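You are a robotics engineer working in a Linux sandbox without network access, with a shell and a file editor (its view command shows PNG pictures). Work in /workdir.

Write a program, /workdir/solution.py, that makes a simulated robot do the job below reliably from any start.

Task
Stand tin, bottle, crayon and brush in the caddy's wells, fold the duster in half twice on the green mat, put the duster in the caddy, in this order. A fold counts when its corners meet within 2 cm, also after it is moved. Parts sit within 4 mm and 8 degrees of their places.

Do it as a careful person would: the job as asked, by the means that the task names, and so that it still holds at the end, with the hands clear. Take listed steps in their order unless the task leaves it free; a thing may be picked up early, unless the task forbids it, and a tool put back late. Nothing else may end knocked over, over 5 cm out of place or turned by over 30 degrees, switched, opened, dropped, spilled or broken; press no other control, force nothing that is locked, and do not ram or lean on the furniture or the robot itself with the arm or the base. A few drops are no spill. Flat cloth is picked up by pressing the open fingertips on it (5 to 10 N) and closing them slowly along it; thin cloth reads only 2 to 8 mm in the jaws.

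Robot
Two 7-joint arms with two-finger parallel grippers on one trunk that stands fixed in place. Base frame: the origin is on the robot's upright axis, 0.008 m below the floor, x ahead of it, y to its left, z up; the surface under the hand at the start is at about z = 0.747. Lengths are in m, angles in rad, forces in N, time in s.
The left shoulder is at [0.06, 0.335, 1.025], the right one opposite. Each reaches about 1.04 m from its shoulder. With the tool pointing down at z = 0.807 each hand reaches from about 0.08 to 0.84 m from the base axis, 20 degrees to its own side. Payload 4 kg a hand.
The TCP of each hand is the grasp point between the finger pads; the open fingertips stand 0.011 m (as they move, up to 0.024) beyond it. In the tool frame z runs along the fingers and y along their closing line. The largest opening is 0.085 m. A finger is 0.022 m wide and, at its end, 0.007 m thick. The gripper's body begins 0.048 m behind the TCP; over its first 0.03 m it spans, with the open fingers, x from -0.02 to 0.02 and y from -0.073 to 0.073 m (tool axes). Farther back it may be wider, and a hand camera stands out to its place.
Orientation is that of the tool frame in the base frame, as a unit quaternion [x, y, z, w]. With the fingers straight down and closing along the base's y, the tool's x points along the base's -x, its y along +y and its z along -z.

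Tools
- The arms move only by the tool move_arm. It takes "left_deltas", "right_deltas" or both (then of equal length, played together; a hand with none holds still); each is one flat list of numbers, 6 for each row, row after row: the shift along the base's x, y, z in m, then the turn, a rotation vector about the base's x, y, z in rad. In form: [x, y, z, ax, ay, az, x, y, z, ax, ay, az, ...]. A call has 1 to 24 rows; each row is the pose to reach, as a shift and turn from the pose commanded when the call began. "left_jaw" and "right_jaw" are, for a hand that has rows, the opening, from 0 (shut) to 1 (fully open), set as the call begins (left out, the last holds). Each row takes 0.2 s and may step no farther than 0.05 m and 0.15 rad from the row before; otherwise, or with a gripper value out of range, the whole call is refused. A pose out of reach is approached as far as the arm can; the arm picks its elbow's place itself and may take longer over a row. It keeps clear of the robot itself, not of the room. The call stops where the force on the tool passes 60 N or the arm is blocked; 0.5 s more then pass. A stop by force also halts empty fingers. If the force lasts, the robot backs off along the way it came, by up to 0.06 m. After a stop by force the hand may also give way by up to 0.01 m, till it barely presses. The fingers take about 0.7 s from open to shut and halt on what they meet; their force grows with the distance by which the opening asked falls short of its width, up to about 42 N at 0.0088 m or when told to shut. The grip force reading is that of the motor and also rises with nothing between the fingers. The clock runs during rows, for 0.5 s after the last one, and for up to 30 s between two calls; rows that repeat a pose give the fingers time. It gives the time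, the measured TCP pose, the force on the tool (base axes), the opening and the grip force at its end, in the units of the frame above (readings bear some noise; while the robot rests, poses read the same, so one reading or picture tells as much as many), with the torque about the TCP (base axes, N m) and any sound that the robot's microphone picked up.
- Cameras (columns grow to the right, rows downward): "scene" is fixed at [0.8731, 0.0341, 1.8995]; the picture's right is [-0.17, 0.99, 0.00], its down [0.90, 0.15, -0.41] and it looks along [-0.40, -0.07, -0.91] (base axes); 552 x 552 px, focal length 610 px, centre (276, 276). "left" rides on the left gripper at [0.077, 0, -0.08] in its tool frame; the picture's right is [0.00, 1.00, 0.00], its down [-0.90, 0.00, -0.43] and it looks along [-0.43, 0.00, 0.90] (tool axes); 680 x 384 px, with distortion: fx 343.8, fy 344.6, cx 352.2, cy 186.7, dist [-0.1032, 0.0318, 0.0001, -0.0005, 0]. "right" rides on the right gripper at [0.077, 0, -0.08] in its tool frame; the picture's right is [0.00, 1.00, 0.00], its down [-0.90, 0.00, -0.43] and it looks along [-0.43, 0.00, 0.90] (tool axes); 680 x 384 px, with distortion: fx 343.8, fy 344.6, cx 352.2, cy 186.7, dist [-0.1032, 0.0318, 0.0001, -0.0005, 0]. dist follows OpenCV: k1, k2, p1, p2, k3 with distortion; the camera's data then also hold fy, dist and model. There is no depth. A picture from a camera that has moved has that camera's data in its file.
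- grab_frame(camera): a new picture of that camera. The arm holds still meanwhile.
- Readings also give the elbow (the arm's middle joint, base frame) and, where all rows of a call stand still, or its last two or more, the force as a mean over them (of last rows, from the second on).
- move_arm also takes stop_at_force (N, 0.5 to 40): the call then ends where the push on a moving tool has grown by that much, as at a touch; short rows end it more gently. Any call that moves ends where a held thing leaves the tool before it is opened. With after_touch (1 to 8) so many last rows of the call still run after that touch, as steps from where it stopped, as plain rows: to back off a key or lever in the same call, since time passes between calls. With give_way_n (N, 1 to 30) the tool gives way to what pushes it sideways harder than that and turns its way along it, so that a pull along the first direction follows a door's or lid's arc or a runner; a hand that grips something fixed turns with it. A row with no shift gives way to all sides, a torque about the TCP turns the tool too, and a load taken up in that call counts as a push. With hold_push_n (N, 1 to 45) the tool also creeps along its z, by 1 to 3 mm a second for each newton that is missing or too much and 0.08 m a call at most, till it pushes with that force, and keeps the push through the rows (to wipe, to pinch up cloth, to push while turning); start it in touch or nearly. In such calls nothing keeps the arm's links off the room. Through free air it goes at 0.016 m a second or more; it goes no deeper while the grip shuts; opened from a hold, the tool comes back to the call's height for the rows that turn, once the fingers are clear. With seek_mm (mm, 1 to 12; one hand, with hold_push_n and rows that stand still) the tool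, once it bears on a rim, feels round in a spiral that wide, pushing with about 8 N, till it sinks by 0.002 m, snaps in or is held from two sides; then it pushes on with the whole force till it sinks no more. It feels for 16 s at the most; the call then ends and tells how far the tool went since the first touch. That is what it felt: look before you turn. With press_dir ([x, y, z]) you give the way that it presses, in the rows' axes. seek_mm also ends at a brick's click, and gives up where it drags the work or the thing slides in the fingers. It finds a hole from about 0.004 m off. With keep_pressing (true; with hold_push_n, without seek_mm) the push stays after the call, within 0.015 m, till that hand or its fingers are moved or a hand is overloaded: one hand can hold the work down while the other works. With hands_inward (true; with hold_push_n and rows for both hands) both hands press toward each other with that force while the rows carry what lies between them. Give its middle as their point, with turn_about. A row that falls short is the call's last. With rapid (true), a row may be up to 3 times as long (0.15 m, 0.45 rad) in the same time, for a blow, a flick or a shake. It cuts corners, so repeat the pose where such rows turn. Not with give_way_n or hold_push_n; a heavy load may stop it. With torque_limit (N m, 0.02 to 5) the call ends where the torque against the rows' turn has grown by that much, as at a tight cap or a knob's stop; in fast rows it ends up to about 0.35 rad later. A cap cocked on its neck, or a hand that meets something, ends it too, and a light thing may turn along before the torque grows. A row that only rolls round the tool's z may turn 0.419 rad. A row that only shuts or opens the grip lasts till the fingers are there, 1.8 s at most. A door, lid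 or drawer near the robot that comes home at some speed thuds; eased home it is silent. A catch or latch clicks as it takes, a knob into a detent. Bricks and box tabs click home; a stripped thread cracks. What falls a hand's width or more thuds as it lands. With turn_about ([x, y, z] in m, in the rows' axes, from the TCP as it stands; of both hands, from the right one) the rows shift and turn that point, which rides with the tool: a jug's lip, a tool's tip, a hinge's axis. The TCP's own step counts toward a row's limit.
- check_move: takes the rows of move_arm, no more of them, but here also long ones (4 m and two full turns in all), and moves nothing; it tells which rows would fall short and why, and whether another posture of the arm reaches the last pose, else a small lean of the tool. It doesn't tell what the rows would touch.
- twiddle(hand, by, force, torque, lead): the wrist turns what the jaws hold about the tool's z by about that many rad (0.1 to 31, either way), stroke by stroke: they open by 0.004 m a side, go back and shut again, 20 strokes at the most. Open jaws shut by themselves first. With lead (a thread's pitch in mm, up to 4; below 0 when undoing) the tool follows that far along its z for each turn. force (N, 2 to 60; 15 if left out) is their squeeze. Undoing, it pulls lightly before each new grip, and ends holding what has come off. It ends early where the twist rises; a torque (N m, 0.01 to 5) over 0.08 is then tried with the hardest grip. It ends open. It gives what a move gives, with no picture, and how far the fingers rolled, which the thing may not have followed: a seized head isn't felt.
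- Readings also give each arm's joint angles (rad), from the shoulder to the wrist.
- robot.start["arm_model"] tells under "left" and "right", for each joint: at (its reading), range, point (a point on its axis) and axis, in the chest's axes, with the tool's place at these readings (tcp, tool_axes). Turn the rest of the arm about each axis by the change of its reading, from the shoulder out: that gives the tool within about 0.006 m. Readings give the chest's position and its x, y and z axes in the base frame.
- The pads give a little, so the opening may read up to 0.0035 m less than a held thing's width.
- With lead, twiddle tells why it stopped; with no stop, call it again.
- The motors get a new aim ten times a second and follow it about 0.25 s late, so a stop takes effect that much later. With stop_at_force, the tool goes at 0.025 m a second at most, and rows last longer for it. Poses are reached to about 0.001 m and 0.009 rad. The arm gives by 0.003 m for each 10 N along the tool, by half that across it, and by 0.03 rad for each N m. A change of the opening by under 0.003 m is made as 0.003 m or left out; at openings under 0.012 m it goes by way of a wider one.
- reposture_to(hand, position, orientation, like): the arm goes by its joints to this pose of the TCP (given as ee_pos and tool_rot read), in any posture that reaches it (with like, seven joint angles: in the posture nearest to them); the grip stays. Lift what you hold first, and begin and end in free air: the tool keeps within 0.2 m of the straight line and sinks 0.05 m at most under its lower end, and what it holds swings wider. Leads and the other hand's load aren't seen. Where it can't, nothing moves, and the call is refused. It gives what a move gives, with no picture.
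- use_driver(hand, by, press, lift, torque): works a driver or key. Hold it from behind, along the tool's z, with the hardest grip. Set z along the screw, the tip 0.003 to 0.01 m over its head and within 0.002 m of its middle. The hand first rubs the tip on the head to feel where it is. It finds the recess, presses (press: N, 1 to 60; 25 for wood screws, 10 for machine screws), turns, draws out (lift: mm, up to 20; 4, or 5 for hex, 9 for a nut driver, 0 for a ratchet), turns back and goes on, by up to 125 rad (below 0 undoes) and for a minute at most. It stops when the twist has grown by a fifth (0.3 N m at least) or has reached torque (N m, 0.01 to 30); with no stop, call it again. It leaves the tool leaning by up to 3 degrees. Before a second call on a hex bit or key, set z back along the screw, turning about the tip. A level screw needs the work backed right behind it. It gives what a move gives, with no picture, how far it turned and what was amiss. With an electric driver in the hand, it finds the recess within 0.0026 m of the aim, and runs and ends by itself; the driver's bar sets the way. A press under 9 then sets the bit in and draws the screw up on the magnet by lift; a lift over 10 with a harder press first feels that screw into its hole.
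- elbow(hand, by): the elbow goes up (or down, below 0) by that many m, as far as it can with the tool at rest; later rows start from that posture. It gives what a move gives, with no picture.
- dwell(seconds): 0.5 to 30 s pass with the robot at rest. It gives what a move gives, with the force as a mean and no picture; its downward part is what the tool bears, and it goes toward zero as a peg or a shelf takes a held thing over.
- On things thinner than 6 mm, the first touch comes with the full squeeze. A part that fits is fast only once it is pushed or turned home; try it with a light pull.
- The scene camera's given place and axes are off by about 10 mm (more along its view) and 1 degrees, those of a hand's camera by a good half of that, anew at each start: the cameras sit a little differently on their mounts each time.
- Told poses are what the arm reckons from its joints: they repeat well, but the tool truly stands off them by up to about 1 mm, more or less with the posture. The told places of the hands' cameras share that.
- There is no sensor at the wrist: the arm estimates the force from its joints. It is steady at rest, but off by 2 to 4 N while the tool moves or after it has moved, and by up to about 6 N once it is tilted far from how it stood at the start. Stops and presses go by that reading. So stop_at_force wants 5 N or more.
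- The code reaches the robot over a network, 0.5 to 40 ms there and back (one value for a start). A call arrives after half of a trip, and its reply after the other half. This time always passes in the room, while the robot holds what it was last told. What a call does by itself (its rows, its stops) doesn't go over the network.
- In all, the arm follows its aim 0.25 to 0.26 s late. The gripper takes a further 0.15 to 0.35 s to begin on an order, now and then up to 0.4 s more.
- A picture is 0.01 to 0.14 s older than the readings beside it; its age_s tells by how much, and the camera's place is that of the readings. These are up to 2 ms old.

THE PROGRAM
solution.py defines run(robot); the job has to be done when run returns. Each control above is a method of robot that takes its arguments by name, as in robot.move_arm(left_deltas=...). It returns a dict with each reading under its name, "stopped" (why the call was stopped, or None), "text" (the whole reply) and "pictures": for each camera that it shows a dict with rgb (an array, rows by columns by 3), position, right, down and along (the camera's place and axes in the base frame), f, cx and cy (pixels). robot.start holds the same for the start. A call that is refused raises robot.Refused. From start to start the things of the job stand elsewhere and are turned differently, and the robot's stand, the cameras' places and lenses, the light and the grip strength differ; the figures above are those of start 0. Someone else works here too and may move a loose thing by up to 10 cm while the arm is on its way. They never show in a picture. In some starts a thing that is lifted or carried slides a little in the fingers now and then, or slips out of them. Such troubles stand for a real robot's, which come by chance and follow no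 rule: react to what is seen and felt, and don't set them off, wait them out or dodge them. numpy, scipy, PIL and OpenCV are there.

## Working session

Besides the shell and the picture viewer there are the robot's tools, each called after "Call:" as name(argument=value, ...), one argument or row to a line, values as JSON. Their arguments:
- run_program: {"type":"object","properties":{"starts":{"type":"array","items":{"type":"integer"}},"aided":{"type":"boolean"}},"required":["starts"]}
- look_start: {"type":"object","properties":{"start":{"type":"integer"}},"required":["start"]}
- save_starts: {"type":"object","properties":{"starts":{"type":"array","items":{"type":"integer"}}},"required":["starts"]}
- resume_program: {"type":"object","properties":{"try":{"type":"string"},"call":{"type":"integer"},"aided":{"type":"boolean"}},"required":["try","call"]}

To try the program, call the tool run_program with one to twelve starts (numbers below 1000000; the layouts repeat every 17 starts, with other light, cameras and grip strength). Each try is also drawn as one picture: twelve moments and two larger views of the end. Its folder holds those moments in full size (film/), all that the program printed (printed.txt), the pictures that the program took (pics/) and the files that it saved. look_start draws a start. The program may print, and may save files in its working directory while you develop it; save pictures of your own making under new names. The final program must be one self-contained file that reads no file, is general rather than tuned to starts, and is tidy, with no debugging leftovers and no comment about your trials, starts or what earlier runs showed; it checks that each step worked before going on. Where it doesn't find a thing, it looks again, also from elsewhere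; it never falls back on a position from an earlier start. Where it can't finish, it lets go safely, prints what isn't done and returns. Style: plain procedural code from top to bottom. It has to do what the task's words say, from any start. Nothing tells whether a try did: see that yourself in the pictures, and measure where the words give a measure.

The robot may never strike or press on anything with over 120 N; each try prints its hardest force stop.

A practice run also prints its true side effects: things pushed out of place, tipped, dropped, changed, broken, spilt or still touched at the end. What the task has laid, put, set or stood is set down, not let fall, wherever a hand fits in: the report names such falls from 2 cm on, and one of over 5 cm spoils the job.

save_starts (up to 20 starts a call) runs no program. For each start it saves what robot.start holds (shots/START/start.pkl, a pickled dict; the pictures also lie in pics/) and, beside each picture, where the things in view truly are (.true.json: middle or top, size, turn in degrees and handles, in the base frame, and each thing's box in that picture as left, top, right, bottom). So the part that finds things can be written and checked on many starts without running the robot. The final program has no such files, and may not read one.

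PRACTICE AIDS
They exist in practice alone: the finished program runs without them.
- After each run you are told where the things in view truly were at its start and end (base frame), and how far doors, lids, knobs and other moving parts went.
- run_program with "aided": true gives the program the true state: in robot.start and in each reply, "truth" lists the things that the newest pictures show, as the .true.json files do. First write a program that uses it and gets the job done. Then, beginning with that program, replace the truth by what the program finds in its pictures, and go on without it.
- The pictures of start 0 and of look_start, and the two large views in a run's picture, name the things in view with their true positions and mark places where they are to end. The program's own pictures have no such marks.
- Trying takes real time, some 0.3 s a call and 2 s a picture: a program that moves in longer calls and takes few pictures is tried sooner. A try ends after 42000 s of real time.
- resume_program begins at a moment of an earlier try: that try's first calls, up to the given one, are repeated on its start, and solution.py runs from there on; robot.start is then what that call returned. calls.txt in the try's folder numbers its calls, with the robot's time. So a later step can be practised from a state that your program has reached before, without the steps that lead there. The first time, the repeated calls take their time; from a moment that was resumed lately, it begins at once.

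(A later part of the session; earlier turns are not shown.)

Call:
run_program(
  starts=[174,177,182,183,170,171,172,173,175,176,178,179],
  aided=true,
)

```text
start 174: the program ran to its end; ended at 1032 s after 581 calls; force stops 0; side effects: none; picture: runs/125_start174/film.png
truly, at the start (base frame, m): caddy middle [0.743, -0.21, 0.755], turned 94.0 degrees; wax tin middle [0.628, -0.019, 0.756], turned -160.0 degrees; oil bottle middle [0.593, 0.092, 0.781], turned 9.0 degrees; filler crayon middle [0.527, -0.165, 0.775], turned 31.0 degrees; buffing brush middle [0.426, 0.028, 0.758], turned 114.0 degrees; duster middle [0.47, 0.297, 0.761], its own corners [[0.595, 0.311, 0.745], [0.495, 0.295, 0.742], [0.363, 0.205, 0.742], [0.486, 0.342, 0.742]], 25% lying open; green mat top [0.686, 0.054, 0.742], turned 102.0 degrees; caddy top [0.776, -0.208, 0.747], turned -86.0 degrees; drawer pull middle [0.538, -0.534, 0.763], turned -78.0 degrees; scrap tray middle [0.374, 0.489, 0.753], turned -78.0 degrees; short divider middle [0.728, -0.463, 0.757], turned -78.0 degrees; long divider middle [0.617, -0.543, 0.757], turned -78.0 degrees
truly, at the end (base frame, m): caddy middle [0.743, -0.21, 0.755], turned 94.0 degrees; wax tin middle [0.635, -0.297, 0.768], turned 179.0 degrees; oil bottle middle [0.63, -0.234, 0.793], turned 24.0 degrees; filler crayon middle [0.628, -0.182, 0.787], turned 83.0 degrees; buffing brush middle [0.623, -0.126, 0.77], turned -177.0 degrees; duster middle [0.789, -0.204, 0.75], its own corners [[0.851, -0.116, 0.747], [0.855, -0.125, 0.75], [0.861, -0.128, 0.749], [0.791, -0.202, 0.747]], 26% lying open; green mat top [0.686, 0.054, 0.742], turned 102.0 degrees; caddy top [0.776, -0.208, 0.747],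 turned -86.0 degrees; cherry insert middle [0.273, 0.614, 0.779], turned -78.0 degrees; cherry insert middle [0.322, 0.624, 0.779], turned -78.0 degrees; cherry insert middle [0.371, 0.635, 0.779], turned -78.0 degrees; cherry insert middle [0.42, 0.645, 0.779], turned -78.0 degrees; scrap tray middle [0.374, 0.489, 0.753], turned -78.0 degrees; shelf unit middle [0.508, 0.655, 0.79], turned -78.0 degrees; drawer pull middle [0.538, -0.534, 0.763], turned -78.0 degrees; drawer pull middle [0.551, -0.593, 0.763], turned -78.0 degrees

start 177: the program ran to its end; ended at 655 s after 347 calls; force stops 0; side effects: none; picture: runs/125_start177/film.png
truly, at the start (base frame, m): caddy middle [0.574, -0.454, 0.757], turned -110.0 degrees; wax tin middle [0.596, -0.234, 0.759], turned -120.0 degrees; oil bottle middle [0.516, -0.048, 0.784], turned 117.0 degrees; filler crayon middle [0.448, -0.14, 0.777], turned -85.0 degrees; buffing brush middle [0.693, -0.225, 0.761], turned -62.0 degrees; duster middle [0.603, 0.074, 0.764], its own corners [[0.723, 0.096, 0.745], [0.628, 0.071, 0.745], [0.505, -0.026, 0.745], [0.583, 0.154, 0.745]], 25% lying open; green mat top [0.654, -0.172, 0.744], turned 77.0 degrees; caddy top [0.543, -0.442, 0.749], turned 70.0 degrees; short divider middle [0.478, -0.66, 0.76], turned -103.0 degrees; short divider middle [0.469, -0.701, 0.76], turned -103.0 degrees; long divider middle [0.344, -0.687, 0.76], turned -103.0 degrees; scrap tray middle [0.551, 0.353, 0.755], turned -103.0 degrees; drawer side middle [0.459, -0.743, 0.772], turned -103.0 degrees; drawer side middle [0.449, -0.787, 0.772], turned -103.0 degrees
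truly, at the end (base frame, m): caddy middle [0.574, -0.454, 0.757], turned -110.0 degrees; wax tin middle [0.709, -0.418, 0.771], turned -139.0 degrees; oil bottle middle [0.687, -0.476, 0.796], turned 125.0 degrees; filler crayon middle [0.67, -0.524, 0.789], turned -79.0 degrees; buffing brush middle [0.65, -0.577, 0.773], turned 160.0 degrees; duster middle [0.48, 0.101, 0.766], its own corners [[0.492, 0.073, 0.745], [0.513, 0.086, 0.748], [0.4, 0.207, 0.745], [0.581, 0.162, 0.745]], 25% lying open; green mat top [0.654, -0.172, 0.744], turned 77.0 degrees; caddy top [0.543, -0.442, 0.749], turned 70.0 degrees; drawer pull middle [0.276, -0.646, 0.765], turned -103.0 degrees; drawer pull middle [0.263, -0.705, 0.765], turned -103.0 degrees; long divider middle [0.344, -0.687, 0.76], turned -103.0 degrees; short divider middle [0.478, -0.66, 0.76], turned -103.0 degrees; short divider middle [0.469, -0.701, 0.76], turned -103.0 degrees; drawer side middle [0.459, -0.743, 0.772], turned -103.0 degrees; drawer side middle [0.449, -0.787, 0.772], turned -103.0 degrees

start 182: the program ran to its end; ended at 408 s after 235 calls; force stops 0; side effects: none; picture: runs/125_start182/film.png
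truly, at the start (base frame, m): caddy middle [0.495, -0.105, 0.757], turned -176.0 degrees; wax tin middle [0.352, 0.119, 0.758], turned 85.0 degrees; oil bottle middle [0.624, 0.196, 0.784], turned 50.0 degrees; filler crayon middle [0.407, 0.155, 0.777], turned 40.0 degrees; buffing brush middle [0.576, 0.114, 0.76], turned -164.0 degrees; duster middle [0.473, 0.398, 0.766], its own corners [[0.573, 0.458, 0.745], [0.492, 0.406, 0.745], [0.38, 0.27, 0.745], [0.473, 0.454, 0.745]], 27% lying open; green mat top [0.607, 0.163, 0.744], turned 98.0 degrees; caddy top [0.493, -0.072, 0.749], turned 4.0 degrees; short divider middle [0.619, -0.356, 0.76], turned -82.0 degrees; short divider middle [0.625, -0.398, 0.76], turned -82.0 degrees; drawer pull middle [0.425, -0.415, 0.765], turned -82.0 degrees; long divider middle [0.503, -0.429, 0.76], turned -82.0 degrees; drawer side middle [0.631, -0.44, 0.772], turned -82.0 degrees; scrap tray middle [0.323, 0.616, 0.755], turned -82.0 degrees
truly, at the end (base frame, m): caddy middle [0.495, -0.105, 0.757], turned -176.0 degrees; wax tin middle [0.584, -0.213, 0.771], turned -35.0 degrees; oil bottle middle [0.522, -0.217, 0.796], turned 38.0 degrees; filler crayon middle [0.47, -0.221, 0.789], turned -5.0 degrees; buffing brush middle [0.414, -0.226, 0.772], turned 94.0 degrees; duster middle [0.473, 0.398, 0.766], its own corners [[0.573, 0.458, 0.745], [0.492, 0.406, 0.745], [0.38, 0.27, 0.745], [0.473, 0.454, 0.745]], 27% lying open; green mat top [0.607, 0.163, 0.744], turned 98.0 degrees; caddy top [0.493, -0.072, 0.749], turned 4.0 degrees; scrap tray middle [0.323, 0.616, 0.755], turned -82.0 degrees; drawer pull middle [0.434, -0.475, 0.765], turned -82.0 degrees; drawer end middle [0.444, -0.686, 0.772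], turned -82.0 degrees; drawer pull middle [0.425, -0.415, 0.765], turned -82.0 degrees; drawer face middle [0.508, -0.676, 0.769], turned -82.0 degrees; long divider middle [0.503, -0.429, 0.76], turned -82.0 degrees

start 183: the program ran to its end; ended at 702 s after 416 calls; force stops 0; side effects: scrap tray was pushed out of place; picture: runs/125_start183/film.png
truly, at the start (base frame, m): caddy middle [0.512, -0.404, 0.759], turned 75.0 degrees; wax tin middle [0.469, -0.027, 0.761], turned 107.0 degrees; oil bottle middle [0.656, -0.132, 0.786], turned 0.0 degrees; filler crayon middle [0.644, -0.203, 0.779], turned -68.0 degrees; buffing brush middle [0.393, -0.205, 0.763], turned 74.0 degrees; duster middle [0.546, 0.145, 0.767], its own corners [[0.671, 0.151, 0.749], [0.571, 0.143, 0.747], [0.419, 0.109, 0.747], [0.585, 0.189, 0.752]], 24% lying open; green mat top [0.669, -0.101, 0.746], turned 90.0 degrees; caddy top [0.544, -0.413, 0.751], turned -105.0 degrees; short divider middle [0.6, -0.615, 0.762], turned -90.0 degrees; drawer pull middle [0.399, -0.644, 0.767], turned -90.0 degrees; short divider middle [0.599, -0.657, 0.762], turned -90.0 degrees; long divider middle [0.474, -0.669, 0.762], turned -90.0 degrees; drawer side middle [0.599, -0.7, 0.774], turned -90.0 degrees
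truly, at the end (base frame, m): caddy middle [0.564, -0.39, 0.759], turned 73.0 degrees; wax tin middle [0.431, -0.432, 0.773], turned 61.0 degrees; oil bottle middle [0.45, -0.373, 0.798], turned 0.0 degrees; filler crayon middle [0.466, -0.323, 0.791], turned -38.0 degrees; buffing brush middle [0.482, -0.27, 0.775], turned 163.0 degrees; duster middle [0.603, -0.394, 0.754], its own corners [[0.7, -0.353, 0.755], [0.699, -0.346, 0.757], [0.687, -0.334, 0.753], [0.684, -0.335, 0.752]], 27% lying open; green mat top [0.669, -0.101, 0.746], turned 90.0 degrees; caddy top [0.595, -0.4, 0.751], turned -107.0 degrees; cherry insert middle [0.387, 0.535, 0.783], turned -90.0 degrees; cherry insert middle [0.437, 0.534, 0.783], turned -90.0 degrees; drawer pull middle [0.399, -0.644, 0.767], turned -90.0 degrees; cherry insert middle [0.487, 0.534, 0.783], turned -90.0 degrees; drawer pull middle [0.399, -0.704, 0.767], turned -90.0 degrees; cherry insert middle [0.537, 0.533, 0.783], turned -90.0 degrees; long divider middle [0.474, -0.669, 0.762], turned -90.0 degrees; shelf unit middle [0.624, 0.524, 0.794], turned -90.0 degrees

start 170: the program ran to its end; ended at 969 s after 558 calls; force stops 0; side effects: none; picture: runs/125_start170/film.png
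truly, at the start (base frame, m): caddy middle [0.52, -0.303, 0.746], turned -90.0 degrees; wax tin middle [0.63, -0.096, 0.748], turned 56.0 degrees; oil bottle middle [0.489, 0.094, 0.773], turned 161.0 degrees; filler crayon middle [0.357, -0.073, 0.766], turned -85.0 degrees; buffing brush middle [0.454, -0.053, 0.75], turned -118.0 degrees; duster middle [0.513, 0.213, 0.75], its own corners [[0.633, 0.247, 0.735], [0.535, 0.224, 0.734], [0.391, 0.116, 0.734], [0.512, 0.274, 0.734]], 25% lying open; green mat top [0.649, -0.023, 0.733], turned 89.0 degrees; caddy top [0.487, -0.303, 0.738], turned 90.0 degrees; short divider middle [0.572, -0.536, 0.749], turned -91.0 degrees
truly, at the end (base frame, m): caddy middle [0.52, -0.303, 0.746], turned -90.0 degrees; wax tin middle [0.635, -0.222, 0.76], turned 38.0 degrees; oil bottle middle [0.635, -0.284, 0.785], turned 161.0 degrees; filler crayon middle [0.635, -0.338, 0.778], turned 173.0 degrees; buffing brush middle [0.635, -0.392, 0.762], turned 180.0 degrees; duster middle [0.471, -0.307, 0.741], its own corners [[0.54, -0.387, 0.739], [0.519, -0.391, 0.751], [0.536, -0.39, 0.742], [0.54, -0.389, 0.74]], 26% lying open; green mat top [0.649, -0.023, 0.733], turned 89.0 degrees; caddy top [0.487, -0.303, 0.738], turned 90.0 degrees; drawer pull middle [0.371, -0.562, 0.754], turned -91.0 degrees; drawer pull middle [0.37, -0.622, 0.754], turned -91.0 degrees; long divider middle [0.445, -0.588, 0.749], turned -91.0 degrees; scrap tray middle [0.447, 0.472, 0.744], turned -91.0 degrees; drawer end middle [0.343, -0.831, 0.761], turned -91.0 degrees; drawer side middle [0.57, -0.621, 0.761], turned -91.0 degrees; short divider middle [0.571, -0.578, 0.749], turned -91.0 degrees; short divider middle [0.572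, -0.536, 0.749], turned -91.0 degrees

start 171: the program ran to its end; ended at 550 s after 327 calls; force stops 0; side effects: none; picture: runs/125_start171/film.png
truly, at the start (base frame, m): caddy middle [0.531, -0.255, 0.746], turned -82.0 degrees; wax tin middle [0.651, -0.068, 0.747], turned 115.0 degrees; oil bottle middle [0.569, -0.01, 0.772], turned -135.0 degrees; filler crayon middle [0.477, 0.09, 0.766], turned -122.0 degrees; buffing brush middle [0.391, -0.058, 0.749], turned 42.0 degrees; duster middle [0.501, 0.246, 0.752], its own corners [[0.6, 0.312, 0.735], [0.522, 0.251, 0.733], [0.428, 0.105, 0.733], [0.507, 0.301, 0.735]], 25% lying open; green mat top [0.618, 0.039, 0.733], turned 96.0 degrees; caddy top [0.499, -0.259, 0.738], turned 98.0 degrees; short divider middle [0.608, -0.48, 0.748], turned -84.0 degrees; drawer pull middle [0.412, -0.531, 0.754], turned -84.0 degrees; long divider middle [0.49, -0.548, 0.748], turned -84.0 degrees; short divider middle [0.612, -0.522, 0.748], turned -84.0 degrees; drawer side middle [0.617, -0.565, 0.761], turned -84.0 degrees; drawer pull middle [0.419, -0.591, 0.754], turned -84.0 degrees; drawer side middle [0.622, -0.609, 0.761], turned -84.0 degrees
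truly, at the end (base frame, m): caddy middle [0.531, -0.255, 0.746], turned -82.0 degrees; wax tin middle [0.635, -0.161, 0.759], turned 91.0 degrees; oil bottle middle [0.643, -0.222, 0.784], turned -108.0 degrees; filler crayon middle [0.649, -0.273, 0.778], turned -103.0 degrees; buffing brush middle [0.657, -0.33, 0.761], turned 8.0 degrees; duster middle [0.489, -0.262, 0.74], its own corners [[0.564, -0.334, 0.74], [0.553, -0.336, 0.741], [0.564, -0.337, 0.738], [0.561, -0.335, 0.739]], 26% lying open; green mat top [0.618, 0.039, 0.733], turned 96.0 degrees; caddy top [0.499, -0.259, 0.738], turned 98.0 degrees; drawer pull middle [0.412, -0.531, 0.754], turned -84.0 degrees; drawer pull middle [0.419, -0.591, 0.754], turned -84.0 degrees; scrap tray middle [0.352, 0.503, 0.744], turned -84.0 degrees; long divider middle [0.49, -0.548, 0.748], turned -84.0 degrees; drawer end middle [0.42, -0.802, 0.761], turned -84.0 degrees; drawer face middle [0.484, -0.795, 0.758], turned -84.0 degrees; drawer side middle [0.617, -0.565, 0.761], turned -84.0 degrees; short divider middle [0.612, -0.522, 0.748], turned -84.0 degrees

start 172: the program ran to its end; ended at 940 s after 561 calls; force stops 0; side effects: none; picture: runs/125_start172/film.png
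truly, at the start (base frame, m): caddy middle [0.625, -0.274, 0.758], turned -80.0 degrees; wax tin middle [0.49, -0.112, 0.759], turned 163.0 degrees; oil bottle middle [0.617, -0.022, 0.784], turned 168.0 degrees; filler crayon middle [0.589, -0.128, 0.778], turned 173.0 degrees; buffing brush middle [0.561, 0.058, 0.761], turned 101.0 degrees; duster middle [0.52, 0.252, 0.764], its own corners [[0.632, 0.278, 0.745], [0.528, 0.262, 0.745], [0.391, 0.161, 0.745], [0.537, 0.309, 0.748]], 26% lying open; green mat top [0.706, 0.01, 0.745], turned 99.0 degrees; caddy top [0.592, -0.279, 0.75], turned 100.0 degrees; drawer pull middle [0.526, -0.569, 0.766], turned -81.0 degrees; scrap tray middle [0.419, 0.462, 0.756], turned -81.0 degrees; long divider middle [0.604, -0.583, 0.76], turned -81.0 degrees; short divider middle [0.719, -0.509, 0.76], turned -81.0 degrees; drawer pull middle [0.535, -0.628, 0.766], turned -81.0 degrees
truly, at the end (base frame, m): caddy middle [0.625, -0.274, 0.758], turned -80.0 degrees; wax tin middle [0.724, -0.176, 0.771], turned 164.0 degrees; oil bottle middle [0.735, -0.237, 0.796], turned -166.0 degrees; filler crayon middle [0.744, -0.29, 0.79], turned 47.0 degrees; buffing brush middle [0.753, -0.343, 0.773], turned 9.0 degrees; duster middle [0.581, -0.281, 0.753], its own corners [[0.661, -0.351, 0.75], [0.646, -0.356, 0.754], [0.661, -0.352, 0.752], [0.661, -0.35, 0.751]], 27% lying open; green mat top [0.706, 0.01, 0.745], turned 99.0 degrees; caddy top [0.592, -0.279, 0.75], turned 100.0 degrees; scrap tray middle [0.419, 0.462, 0.756], turned -81.0 degrees; drawer pull middle [0.526, -0.569, 0.766], turned -81.0 degrees; shelf unit middle [0.562, 0.62, 0.793], turned -81.0 degrees; drawer pull middle [0.535, -0.628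, 0.766], turned -81.0 degrees; long divider middle [0.604, -0.583, 0.76], turned -81.0 degrees

start 173: the program ran to its end; ended at 716 s after 401 calls; force stops 0; side effects: none; picture: runs/125_start173/film.png
truly, at the start (base frame, m): caddy middle [0.572, -0.255, 0.747], turned -89.0 degrees; wax tin middle [0.335, -0.208, 0.748], turned 110.0 degrees; oil bottle middle [0.563, -0.01, 0.774], turned 88.0 degrees; filler crayon middle [0.345, -0.102, 0.767], turned 124.0 degrees; buffing brush middle [0.424, 0.009, 0.75], turned 34.0 degrees; duster middle [0.537, 0.18, 0.753], its own corners [[0.644, 0.217, 0.735], [0.554, 0.187, 0.735], [0.489, 0.108, 0.738], [0.551, 0.218, 0.744]], 20% lying open; green mat top [0.622, -0.061, 0.734], turned 88.0 degrees; caddy top [0.539, -0.256, 0.739], turned 91.0 degrees; scrap tray middle [0.422, 0.435, 0.745], turned -92.0 degrees; short divider middle [0.543, -0.573, 0.75], turned -92.0 degrees; short divider middle [0.542, -0.615, 0.75], turned -92.0 degrees
truly, at the end (base frame, m): caddy middle [0.572, -0.255, 0.747], turned -89.0 degrees; wax tin middle [0.685, -0.173, 0.761], turned 8.0 degrees; oil bottle middle [0.686, -0.236, 0.786], turned 106.0 degrees; filler crayon middle [0.687, -0.287, 0.779], turned 144.0 degrees; buffing brush middle [0.688, -0.343, 0.762], turned -179.0 degrees; duster middle [0.534, -0.265, 0.742], its own corners [[0.61, -0.342, 0.74], [0.593, -0.354, 0.74], [0.59, -0.356, 0.74], [0.532, -0.259, 0.739]], 27% lying open; green mat top [0.622, -0.061, 0.734], turned 88.0 degrees; caddy top [0.539, -0.256, 0.739], turned 91.0 degrees; drawer pull middle [0.342, -0.598, 0.755], turned -92.0 degrees; drawer pull middle [0.34, -0.658, 0.755], turned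 -92.0 degrees; long divider middle [0.416, -0.625, 0.75], turned -92.0 degrees; scrap tray middle [0.422, 0.435, 0.745], turned -92.0 degrees; short divider middle [0.543, -0.573, 0.75], turned -92.0 degrees; drawer side middle [0.54, -0.658, 0.762], turned -92.0 degrees; short divider middle [0.542, -0.615, 0.75], turned -92.0 degrees; drawer side middle [0.539, -0.703, 0.762], turned -92.0 degrees

start 175: the program ran to its end; ended at 565 s after 332 calls; force stops 0; side effects: scrap tray was pushed out of place; picture: runs/125_start175/film.png
truly, at the start (base frame, m): caddy middle [0.691, -0.337, 0.763], turned -108.0 degrees; wax tin middle [0.711, -0.089, 0.764], turned 138.0 degrees; oil bottle middle [0.523, -0.134, 0.789], turned 33.0 degrees; filler crayon middle [0.466, -0.216, 0.783], turned 11.0 degrees; buffing brush middle [0.465, -0.054, 0.766], turned -159.0 degrees; duster middle [0.574, 0.148, 0.768], its own corners [[0.695, 0.167, 0.753], [0.602, 0.155, 0.75], [0.468, 0.046, 0.75], [0.599, 0.199, 0.75]], 25% lying open; green mat top [0.73, -0.123, 0.75], turned 88.0 degrees; caddy top [0.659, -0.327, 0.755], turned 72.0 degrees; drawer pull middle [0.444, -0.657, 0.77], turned -92.0 degrees; scrap tray middle [0.535, 0.375, 0.761], turned -92.0 degrees; short divider middle [0.645, -0.635, 0.765], turned -92.0 degrees; long divider middle [0.518, -0.685, 0.765], turned -92.0 degrees; drawer pull middle [0.442, -0.717, 0.77], turned -92.0 degrees; short divider middle [0.643, -0.677, 0.765], turned -92.0 degrees
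truly, at the end (base frame, m): caddy middle [0.691, -0.337, 0.763], turned -108.0 degrees; wax tin middle [0.825, -0.297, 0.776], turned 132.0 degrees; oil bottle middle [0.805, -0.356, 0.801], turned 49.0 degrees; filler crayon middle [0.789, -0.406, 0.795], turned 56.0 degrees; buffing brush middle [0.771, -0.459, 0.778], turned 162.0 degrees; duster middle [0.65, -0.324, 0.758], its own corners [[0.695, -0.42, 0.761], [0.688, -0.42, 0.756], [0.692, -0.423, 0.755], [0.681, -0.419, 0.758]], 26% lying open; green mat top [0.73, -0.123, 0.75], turned 88.0 degrees; caddy top [0.659, -0.327, 0.755], turned 72.0 degrees; drawer pull middle [0.444, -0.657, 0.77], turned -92.0 degrees; drawer pull middle [0.442, -0.717, 0.77], turned -92.0 degrees; cherry insert middle [0.568, 0.517, 0.787], turned -92.0 degrees; long divider middle [0.518, -0.685, 0.765], turned -92.0 degrees; cherry insert middle [0.618, 0.515, 0.787], turned -92.0 degrees

start 176: the program ran to its end; ended at 977 s after 568 calls; force stops 0; side effects: none; picture: runs/125_start176/film.png
truly, at the start (base frame, m): caddy middle [0.56, -0.394, 0.759], turned -94.0 degrees; wax tin middle [0.687, -0.182, 0.76], turned 175.0 degrees; oil bottle middle [0.567, -0.223, 0.785], turned -139.0 degrees; filler crayon middle [0.671, -0.087, 0.779], turned -92.0 degrees; buffing brush middle [0.472, -0.118, 0.762], turned -67.0 degrees; duster middle [0.602, 0.101, 0.767], its own corners [[0.708, 0.139, 0.748], [0.63, 0.099, 0.746], [0.484, 0.029, 0.746], [0.631, 0.167, 0.746]], 24% lying open; green mat top [0.725, -0.088, 0.746], turned 87.0 degrees; caddy top [0.527, -0.392, 0.751], turned 86.0 degrees; scrap tray middle [0.532, 0.412, 0.757], turned -93.0 degrees
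truly, at the end (base frame, m): caddy middle [0.56, -0.394, 0.759], turned -94.0 degrees; wax tin middle [0.679, -0.321, 0.772], turned 159.0 degrees; oil bottle middle [0.676, -0.385, 0.797], turned 157.0 degrees; filler crayon middle [0.672, -0.436, 0.791], turned -166.0 degrees; buffing brush middle [0.669, -0.49, 0.774], turned 176.0 degrees; duster middle [0.531, -0.402, 0.754], its own corners [[0.608, -0.469, 0.752], [0.599, -0.485, 0.759], [0.591, -0.489, 0.757], [0.609, -0.462, 0.751]], 27% lying open; green mat top [0.725, -0.088, 0.746], turned 87.0 degrees; caddy top [0.527, -0.392, 0.751], turned 86.0 degrees; drawer pull middle [0.436, -0.62, 0.766], turned -93.0 degrees; drawer pull middle [0.433, -0.68, 0.766], turned -93.0 degrees; cherry insert middle [0.515, 0.555, 0.783], turned -93.0 degrees; long divider middle [0.51, -0.649, 0.761], turned -93.0 degrees; cherry insert middle [0.565, 0.553, 0.783], turned -93.0 degrees; scrap tray middle [0.532, 0.412, 0.757], turned -93.0 degrees

start 178: the program ran to its end; ended at 1403 s after 773 calls; force stops 0; side effects: none; picture: runs/125_start178/film.png
truly, at the start (base frame, m): caddy middle [0.536, -0.235, 0.756], turned -89.0 degrees; wax tin middle [0.401, -0.064, 0.758], turned -117.0 degrees; oil bottle middle [0.626, -0.057, 0.783], turned -116.0 degrees; filler crayon middle [0.646, 0.094, 0.776], turned -62.0 degrees; buffing brush middle [0.727, -0.075, 0.76], turned 85.0 degrees; duster middle [0.57, 0.241, 0.762], its own corners [[0.655, 0.319, 0.744], [0.579, 0.268, 0.744], [0.515, 0.105, 0.744], [0.53, 0.306, 0.744]], 26% lying open; green mat top [0.682, 0.086, 0.743], turned 93.0 degrees; caddy top [0.503, -0.235, 0.748], turned 91.0 degrees; drawer pull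 middle [0.442, -0.471, 0.764], turned -87.0 degrees; short divider middle [0.641, -0.432, 0.759], turned -87.0 degrees; long divider middle [0.518, -0.492, 0.759], turned -87.0 degrees; short divider middle [0.643, -0.474, 0.759], turned -87.0 degrees; drawer pull middle [0.445, -0.531, 0.764], turned -87.0 degrees; drawer side middle [0.645, -0.516, 0.771], turned -87.0 degrees
truly, at the end (base frame, m): caddy middle [0.536, -0.235, 0.756], turned -89.0 degrees; wax tin middle [0.649, -0.153, 0.77], turned -148.0 degrees; oil bottle middle [0.651, -0.214, 0.795], turned -92.0 degrees; filler crayon middle [0.651, -0.266, 0.788], turned -42.0 degrees; buffing brush middle [0.651, -0.324, 0.772], turned -179.0 degrees; duster middle [0.521, 0.023, 0.753], its own corners [[0.447, 0.06, 0.773], [0.478, -0.006, 0.744], [0.454, 0.036, 0.745], [0.709, -0.003, 0.754]], 41% lying open; green mat top [0.682, 0.086, 0.743], turned 93.0 degrees; caddy top [0.503, -0.235, 0.748], turned 91.0 degrees; drawer pull middle [0.445, -0.531, 0.764], turned -87.0 degrees; drawer pull middle [0.442, -0.471, 0.764], turned -87.0 degrees; scrap tray middle [0.445, 0.566, 0.754], turned -87.0 degrees; drawer end middle [0.434, -0.741, 0.771], turned -87.0 degrees; long divider middle [0.518, -0.492, 0.759], turned -87.0 degrees; drawer face middle [0.497, -0.738, 0.768], turned -87.0 degrees

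start 179: the program ran to its end; ended at 576 s after 329 calls; force stops 0; side effects: none; picture: runs/125_start179/film.png
truly, at the start (base frame, m): caddy middle [0.65, -0.247, 0.76], turned -83.0 degrees; wax tin middle [0.73, 0.034, 0.761], turned 69.0 degrees; oil bottle middle [0.419, -0.089, 0.786], turned -35.0 degrees; filler crayon middle [0.628, -0.038, 0.78], turned 32.0 degrees; buffing brush middle [0.438, 0.008, 0.763], turned 139.0 degrees; duster middle [0.494, 0.223, 0.762], its own corners [[0.59, 0.293, 0.747], [0.486, 0.231, 0.747], [0.417, 0.109, 0.747], [0.555, 0.178, 0.747]], 26% lying open; green mat top [0.693, 0.015, 0.747], turned 104.0 degrees; caddy top [0.618, -0.251, 0.752], turned 97.0 degrees; scrap tray middle [0.362, 0.435, 0.758], turned -76.0 degrees; drawer pull middle [0.573, -0.579, 0.768], turned -76.0 degrees
truly, at the end (base frame, m): caddy middle [0.65, -0.247, 0.76], turned -83.0 degrees; wax tin middle [0.754, -0.153, 0.773], turned 50.0 degrees; oil bottle middle [0.762, -0.214, 0.798], turned -10.0 degrees; filler crayon middle [0.768, -0.265, 0.792], turned 71.0 degrees; buffing brush middle [0.775, -0.322, 0.775], turned -172.0 degrees; duster middle [0.617, -0.259, 0.754], its own corners [[0.702, -0.32, 0.754], [0.695, -0.333, 0.754], [0.69, -0.337, 0.754], [0.7, -0.313, 0.752]], 27% lying open; green mat top [0.693, 0.015, 0.747], turned 104.0 degrees; caddy top [0.618, -0.251, 0.752], turned 97.0 degrees; cherry insert middle [0.304, 0.568, 0.784], turned -76.0 degrees; cherry insert middle [0.256, 0.556, 0.784], turned -76.0 degrees; cherry insert middle [0.353, 0.581, 0.784], turned -76.0 degrees; cherry insert middle [0.401, 0.593, 0.784], turned -76.0 degrees; shelf unit middle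 [0.489, 0.607, 0.795], turned -76.0 degrees; scrap tray middle [0.362, 0.435, 0.758], turned -76.0 degrees; drawer pull middle [0.573, -0.579, 0.768], turned -76.0 degrees; drawer pull middle [0.587, -0.637, 0.768], turned -76.0 degrees
```

```bash
cd /workdir && python3 dev/s.py 125; for s in 177 182; do echo == $s; tail -25 runs/125_start$s/log.txt | cut -c1-250; done
```

```text
125_start170   22ch 80! 20c 39xc! 34ch 96 98 100
       110:FOLD1 [0.162 0.329]['gaps [315, 311, 5, 9, 318, 308]']
       124:FOLD2 [0.163 0.155]['gaps [10, 3, 5, 3, 5, 7]']
       135:STOWED [0.156 0.162]['gaps [24, 4, 19, 2, 5, 23]']
125_start171   24~ch 96 101
       57:FOLD1 [0.163 0.325]['gaps [4, 5, 312, 309, 314, 308]']
       71:FOLD2 [0.162 0.157]['gaps [3, 2, 5, 1, 2, 3]']
       82:STOWED [0.155 0.16 ]['gaps [11, 3, 11, 3, 3, 8]']
125_start172   23xch 69c!h 99
       77:FOLD1 [0.163 0.323]['gaps [312, 313, 4, 3, 316, 310]']~
       91:FOLD2 [0.286 0.116]['gaps [249, 270, 35, 9, 279, 241]'] REDO
      23c!h 98 100
       113:FOLD1 [0.162 0.33 ]['gaps [312, 312, 6, 6, 318, 307]']
       127:FOLD2 [0.164 0.154]['gaps [8, 4, 5, 1, 4, 9]']
       138:STOWED [0.156 0.161]['gaps [16, 2, 15, 1, 2, 16]']
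125_start173   17ch 96 99
       77:FOLD1 [0.161 0.32 ]['gaps [311, 313, 3, 9, 314, 310]']
       91:FOLD2 [0.162 0.159]['gaps [8, 9, 4, 8, 6, 7]']
       102:STOWED [0.166 0.165]['gaps [20, 113, 3, 113, 24, 112]']
125_start174   22!xch 98c 25!c 31! 18c!h 96 99
       120:FOLD1 [0.163 0.322]['gaps [306, 312, 3, 8, 308, 310]']
       134:FOLD2 [0.166 0.158]['gaps [1, 3, 2, 2, 2, 3]']
       145:STOWED [0.151 0.165]['gaps [10, 101, 6, 104, 15, 100]']
125_start175   22ch 98 100
       57:FOLD1 [0.163 0.329]['gaps [311, 312, 6, 5, 317, 306]']
       71:FOLD2 [0.165 0.158]['gaps [6, 12, 9, 6, 12, 3]']
       82:STOWED [0.156 0.156]['gaps [8, 12, 5, 14, 7, 7]']
125_start176   22c 30ch 44c~ 37ch 93 98
       109:FOLD1 [0.16  0.322]['gaps [308, 313, 2, 10, 310, 311]']
       123:FOLD2 [0.163 0.16 ]['gaps [7, 7, 1, 6, 9, 6]']
       134:FOLD2 [0.166 0.159]['gaps [7, 12, 1, 6, 7, 12]']
       145:STOWED [0.161 0.169]['gaps [19, 32, 9, 7, 26, 26]']
125_start177   27ch 96 100
       57:FOLD1 [0.446 0.362]['gaps [6, 4, 311, 308, 311, 308]'] REDO
      58ch 48c!~ 96 Stopped: the duster was not found
125_start178   25xxch 96 97 97c 41ch 96 99
       93:FOLD1 [0.163 0.335]['gaps [66, 19, 309, 316, 335, 291]']
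       107:FOLD2 [0.177 0.179]['gaps [70, 47, 5, 98, 73, 51]'] REDO
      27c!h 35ch 96ch 99ch 50c 190 Stopped: the duster would not lie flat
125_start179   24ch 98
       60:FOLD1 [0.161 0.32 ]['gaps [311, 312, 2, 9, 311, 312]']
       74:FOLD2 [0.162 0.159]['gaps [4, 7, 3, 5, 2, 9]']
       85:STOWED [0.169 0.16 ]['gaps [14, 26, 6, 7, 20, 20]']
125_start182  ! 76 Stopped: the brush would not go into its well
125_start183   21ch 95c!h 96 99
       82:FOLD1 [0.163 0.32 ]['gaps [3, 3, 308, 312, 310, 309]']
       96:FOLD2 [0.161 0.16 ]['gaps [1, 3, 9, 9, 8, 10]']
       107:STOWED [0.156 0.173]['gaps [7, 3, 17, 24, 23, 19]']
== 177
 77    scan [611 100 307] err [ 5 23 16] next 90 [0.0016, 0.0846]
 78    scan [598 100 301] err [ 6 40  6] next 80 [0.0016, 0.0846]
 79    scan [595 100 301] err [ 5 42  6] next 74 [0.0016, 0.0846]
 80    scan [598 100 295] err [ -7 -62  -5] next 74 [0.0016, 0.0846]
 81    scan [518 100 307] err [ -3 -12  20] next 90 [0.0016, 0.0846]
 81    widths [0.018 0.033 0.041 0.052 0.025]
 82    far [605 100 334] err [-6 11 44] next 86 [0.0016, 0.0846]
 87    in jaws [595  63 331] err [ -9 -21  41] next 86 [0.0016, 0.0846]
 88    half [595  63 331] err [-10 -21  41] next 86 [0.0016, 0.03]
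 88 ACT c 0.0016
 89    round None  [0.0406, 0.0016]
 89       C [ 18  37 -18] BD [[-243, 7, -76], [-178, -44, -25]]
 89   !stop 614.9 left [0.48, 0.1292, 1.0707] F [-4.8, -6.4, 0.0] w 0.0066 gf 0.1 q [-0.3, 0.7, -0.1, 1.9, -1.3, 1.6, 2.6] ['stopped in row 9 (right hand): the held thing left the tool; the commanded pose is now the measured one']
 90    shut None  [0.0, 0.0]
 90       C [-406   34  303] BD [[-264, 81, -71], [-263, -101, -27]]
 92   duster area 0.0235 [0.48, 0.101, 0.766] [[0.492, 0.073, 0.745], [0.513, 0.086, 0.748], [0.4, 0.207, 0.745], [0.581, 0.162, 0.745]] 0.25
 94   duster area 0.0311 [0.48, 0.101, 0.766] [[0.492, 0.073, 0.745], [0.513, 0.086, 0.748], [0.4, 0.207, 0.745], [0.581, 0.162, 0.745]] 0.25
 94   !short [0.932 0.27  1.094] 634.2 left [0.8658, 0.0691, 1.0931] F [-2.3, -1.1, 0.3] w 0.085 gf 0.0 q [0.5, 0.9, 0.7, 0.6, -0.7, 1.0, -1.6] ['right hand out of reach, approached as far as the arm can: row 1 (row 1: joint 4 at its end (1 is at the
 94   !short [ 0.926 -0.009  1.094] 634.2 right [0.853, -0.2297, 1.093] F [-0.6, -2.2, -1.3] w 0.085 gf 0.0 q [0.1, 1.1, 0.8, 0.0, -0.8, 1.6, -1.7] ['right hand out of reach, approached as far as the arm can: row 1 (row 1: joint 4 at its end (1 is at
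 94   !short [ 0.926 -0.009  1.094] 640.2 right [0.8532, -0.2268, 1.0928] F [-0.8, -1.7, -0.7] w 0.085 gf 0.0 q [0.2, 1.1, 0.8, 0.0, -0.8, 1.6, -1.7] ['right hand out of reach, approached as far as the arm can: row 1 (row 1: joint 4 at its end (1 is 
 94   !reposture refused it found no way there; nothing moved
 94   !short [ 0.926 -0.009  1.094] 641.8 right [0.8524, -0.2254, 1.0926] F [0.7, -1.7, -1.3] w 0.085 gf 0.1 q [0.2, 1.1, 0.8, 0.1, -0.8, 1.5, -1.7] ['right hand out of reach, approached as far as the arm can: row 1 (row 1: joint 4 at its end (1 is a
 96   duster area 0.0904 [0.48, 0.101, 0.766] [[0.492, 0.073, 0.745], [0.513, 0.086, 0.748], [0.4, 0.207, 0.745], [0.581, 0.162, 0.745]] 0.25
 96 Stopped: the duster was not found
 96 Not done: fold the duster twice and put it in the caddy
== 182
 55    spot [0.49 0.16 0.02 0.02 0.02 0.01 0.05 0.13] [ 0.418 -0.229  0.771]
 55 brush 302.0 right True merit 8.0 lean 0.0 yaws 0.07 0.08
 56    take 0.17 [2.3 2.5 0. ] [ 6.6 -1.7 14.5]
 57    take 0.04 [2.1 2.3 0. ] [ 8.6  0.6 14.5]
 58    spot [0.06 0.15 0.03 0.02 0.05 0.16 0.03 0.02 0.17 0.02 0.01 0.02 0.02 0.06 0.16 0.16 0.16 0.16 0.16 0.16] [0.]
 61    spot [0.4  0.48 0.04 0.08 0.06 0.04 0.07 0.02] [ 0.418 -0.229  0.77 ]
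 61 brush 330.8 right True merit 8.0 lean 0.0 yaws 0.07 0.08
 62    take 0.11 [-0.3  1.1  0. ] [ 4.9 -2.3 14.5]
 63    spot [0.37 0.14 0.03 0.01 0.04 0.13 0.01 0.06] [ 0.419 -0.229  0.77 ]
 63 brush 339.4 right True merit 8.0 lean 0.0 yaws 0.07 0.08
 64    take 0.09 [ 2.2 -0.4  0. ] [ 7.  -3.  14.5]
 65    spot [0.04 0.16 0.03 0.03 0.06 0.14 0.07 0.03 0.19 0.01 0.02 0.04 0.02 0.03 0.14 0.14 0.14 0.14 0.14 0.14] [0.]
 68    spot [0.4  0.1  0.03 0.09 0.04 0.03 0.06 0.02] [ 0.418 -0.228  0.77 ]
 68 brush 364.2 right True merit 8.0 lean 0.0 yaws 0.08 0.08
 69    take 0.1 [1.9 0.5 0. ] [ 6.4 -1.8 14.5]
 70    spot [0.06 0.15 0.04 0.02 0.05 0.15 0.04 0.04 0.2  0.01 0.01 0.05 0.02 0.04 0.15 0.15 0.15 0.15 0.15 0.15] [0.]
 73    spot [0.56 0.13 0.09 0.04 0.05 0.06 0.03 0.03] [ 0.418 -0.229  0.77 ]
 73 brush 389.9 right True merit 8.0 lean 0.0 yaws 0.07 0.08
 74    take 0.11 [1.6 2.2 0. ] [ 6.3 -1.8 14.5]
 75    spot [0.43 0.17 0.04 0.02 0.04 0.13 0.02 0.05] [ 0.418 -0.23   0.771]
 75 brush 398.5 right True merit 8.0 lean 0.0 yaws 0.07 0.08
 76    take 0.11 [1.4 2.3 0. ] [ 6.4 -2.2 14.5]
 76 Stopped: the brush would not go into its well
 76 Not done: stand the brush in its well
 76 Not done: fold the duster twice and put it in the caddy
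```

```bash
cd /workdir && ls -lt dev/y*.py | head -20; ls runs | awk -F_ '{print $1}' | uniq -c | tail -70 | awk '{printf "%s(%s) ", $2, $1}'; echo; for f in 15 16; do echo "=== y$f"; cat dev/y$f.py; done; ls bak
```

```text
-rw-r--r-- 1 agent agent 1387 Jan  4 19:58 dev/y19.py
-rw-r--r-- 1 agent agent  963 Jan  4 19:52 dev/y16.py
-rw-r--r-- 1 agent agent 1593 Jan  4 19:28 dev/y18.py
-rw-r--r-- 1 agent agent 1047 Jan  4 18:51 dev/y17.py
-rw-r--r-- 1 agent agent 1026 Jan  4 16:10 dev/y14.py
-rw-r--r-- 1 agent agent  953 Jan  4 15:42 dev/y15.py
-rw-r--r-- 1 agent agent  297 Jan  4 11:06 dev/y13.py
-rw-r--r-- 1 agent agent  457 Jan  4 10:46 dev/y12.py
-rw-r--r-- 1 agent agent 3766 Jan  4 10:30 dev/y11.py
-rw-r--r-- 1 agent agent 2687 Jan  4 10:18 dev/y10.py
-rw-r--r-- 1 agent agent  596 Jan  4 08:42 dev/y8.py
-rw-r--r-- 1 agent agent 1704 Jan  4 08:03 dev/y9.py
-rw-r--r-- 1 agent agent  447 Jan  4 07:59 dev/y2.py
-rw-r--r-- 1 agent agent 2578 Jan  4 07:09 dev/y7.py
-rw-r--r-- 1 agent agent 1487 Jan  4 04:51 dev/y6.py
-rw-r--r-- 1 agent agent 2061 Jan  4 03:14 dev/y5.py
-rw-r--r-- 1 agent agent 1968 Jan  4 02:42 dev/y4.py
-rw-r--r-- 1 agent agent 1397 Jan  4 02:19 dev/y3.py
-rw-r--r-- 1 agent agent 2501 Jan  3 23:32 dev/y1.py
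056(1) 057(1) 058(1) 059(1) 060(1) 061(1) 062(1) 063(1) 064(1) 065(1) 066(1) 067(1) 068(1) 069(1) 070(1) 071(1) 072(1) 073(1) 074(1) 075(1) 076(1) 077(1) 078(1) 079(1) 080(1) 081(1) 082(1) 083(1) 084(1) 085(1) 086(1) 087(1) 088(1) 089(1) 090(1) 091(1) 092(1) 093(1) 094(1) 095(1) 096(1) 097(1) 098(1) 099(1) 100(1) 101(1) 102(1) 103(1) 104(1) 105(12) 106(1) 107(1) 108(1) 109(1) 110(12) 111(1) 112(1) 113(12) 114(1) 115(1) 116(1) 117(1) 118(1) 119(1) 120(1) 121(1) 122(1) 123(1) 124(1) 125(12) 
=== y15


def run(robot):
    resume(robot)
    real = carry_cloth
    def watch(hands, steps, slack=0.0, **o):
        groups = [steps] if len(steps) == 5 else [[s] for s in steps]
        for g in groups:
            ok = real(hands, g, slack, **o)
            for h in HANDS[::-1]:
                v = look(h); a = np.ascontiguousarray(v['rgb'][:360, 172:532]); cv2.putText(a, str(len(PICS)), (3, 14), 0, .5, (255, 255, 255)); cv2.imwrite('d%03d.png' % len(PICS), a[..., ::-1])
            l, r = fingertips('left'), fingertips('right'); c = tr('duster', 'own_corners')
            print('stage', mm(r[2] - S['table']), mm(np.linalg.norm(l - r)), mm(local([*((l + r) / 2)[:2], bearing(l - r) - np.pi / 2], c)).tolist())
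        return ok
    globals()['carry_cloth'] = watch
    try:
        tips = spread_duster(at_height(S["work"], 0), False)
        fold_once(tips)
    except Exception:
        import traceback; traceback.print_exc(file=LOG)
    save()
=== y16


def run(robot):
    resume(robot)
    real = carry_cloth
    out = heading(wrist_yaw("right") - np.pi / 2)
    def watch(hands, steps, **o):
        for g in ([steps] if len(steps) <= 5 else [steps[:5], steps[5:6], steps[6:]]):
            ok = real(hands, g, **o)
            r = fingertips('right'); v = look('right')
            a = np.ascontiguousarray(v['rgb'][:360, 172:532]); c = tr('duster', 'own_corners')
            for q in project(v, c): cv2.drawMarker(a, (int(q[0]) - 172, int(q[1])), (0, 0, 255), cv2.MARKER_CROSS, 7)
            cv2.putText(a, str(len(PICS)), (3, 14), 0, .5, (255, 255, 255)); cv2.imwrite('d%03d.png' % len(PICS), a[..., ::-1])
            print('stage', mm(r[2] - S['table']), mm(local([*r[:2], wrist_yaw("right") - np.pi / 2], c)).tolist())
        return ok
    globals()['carry_cloth'] = watch
    try:
        print(lay_in_tray(out))
    except Exception:
        import traceback; traceback.print_exc(file=LOG)
    save()
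dev_105
dev_113
dev_125
g_air_T.py
h_fold_loose.py
h_fold_mid.py
```

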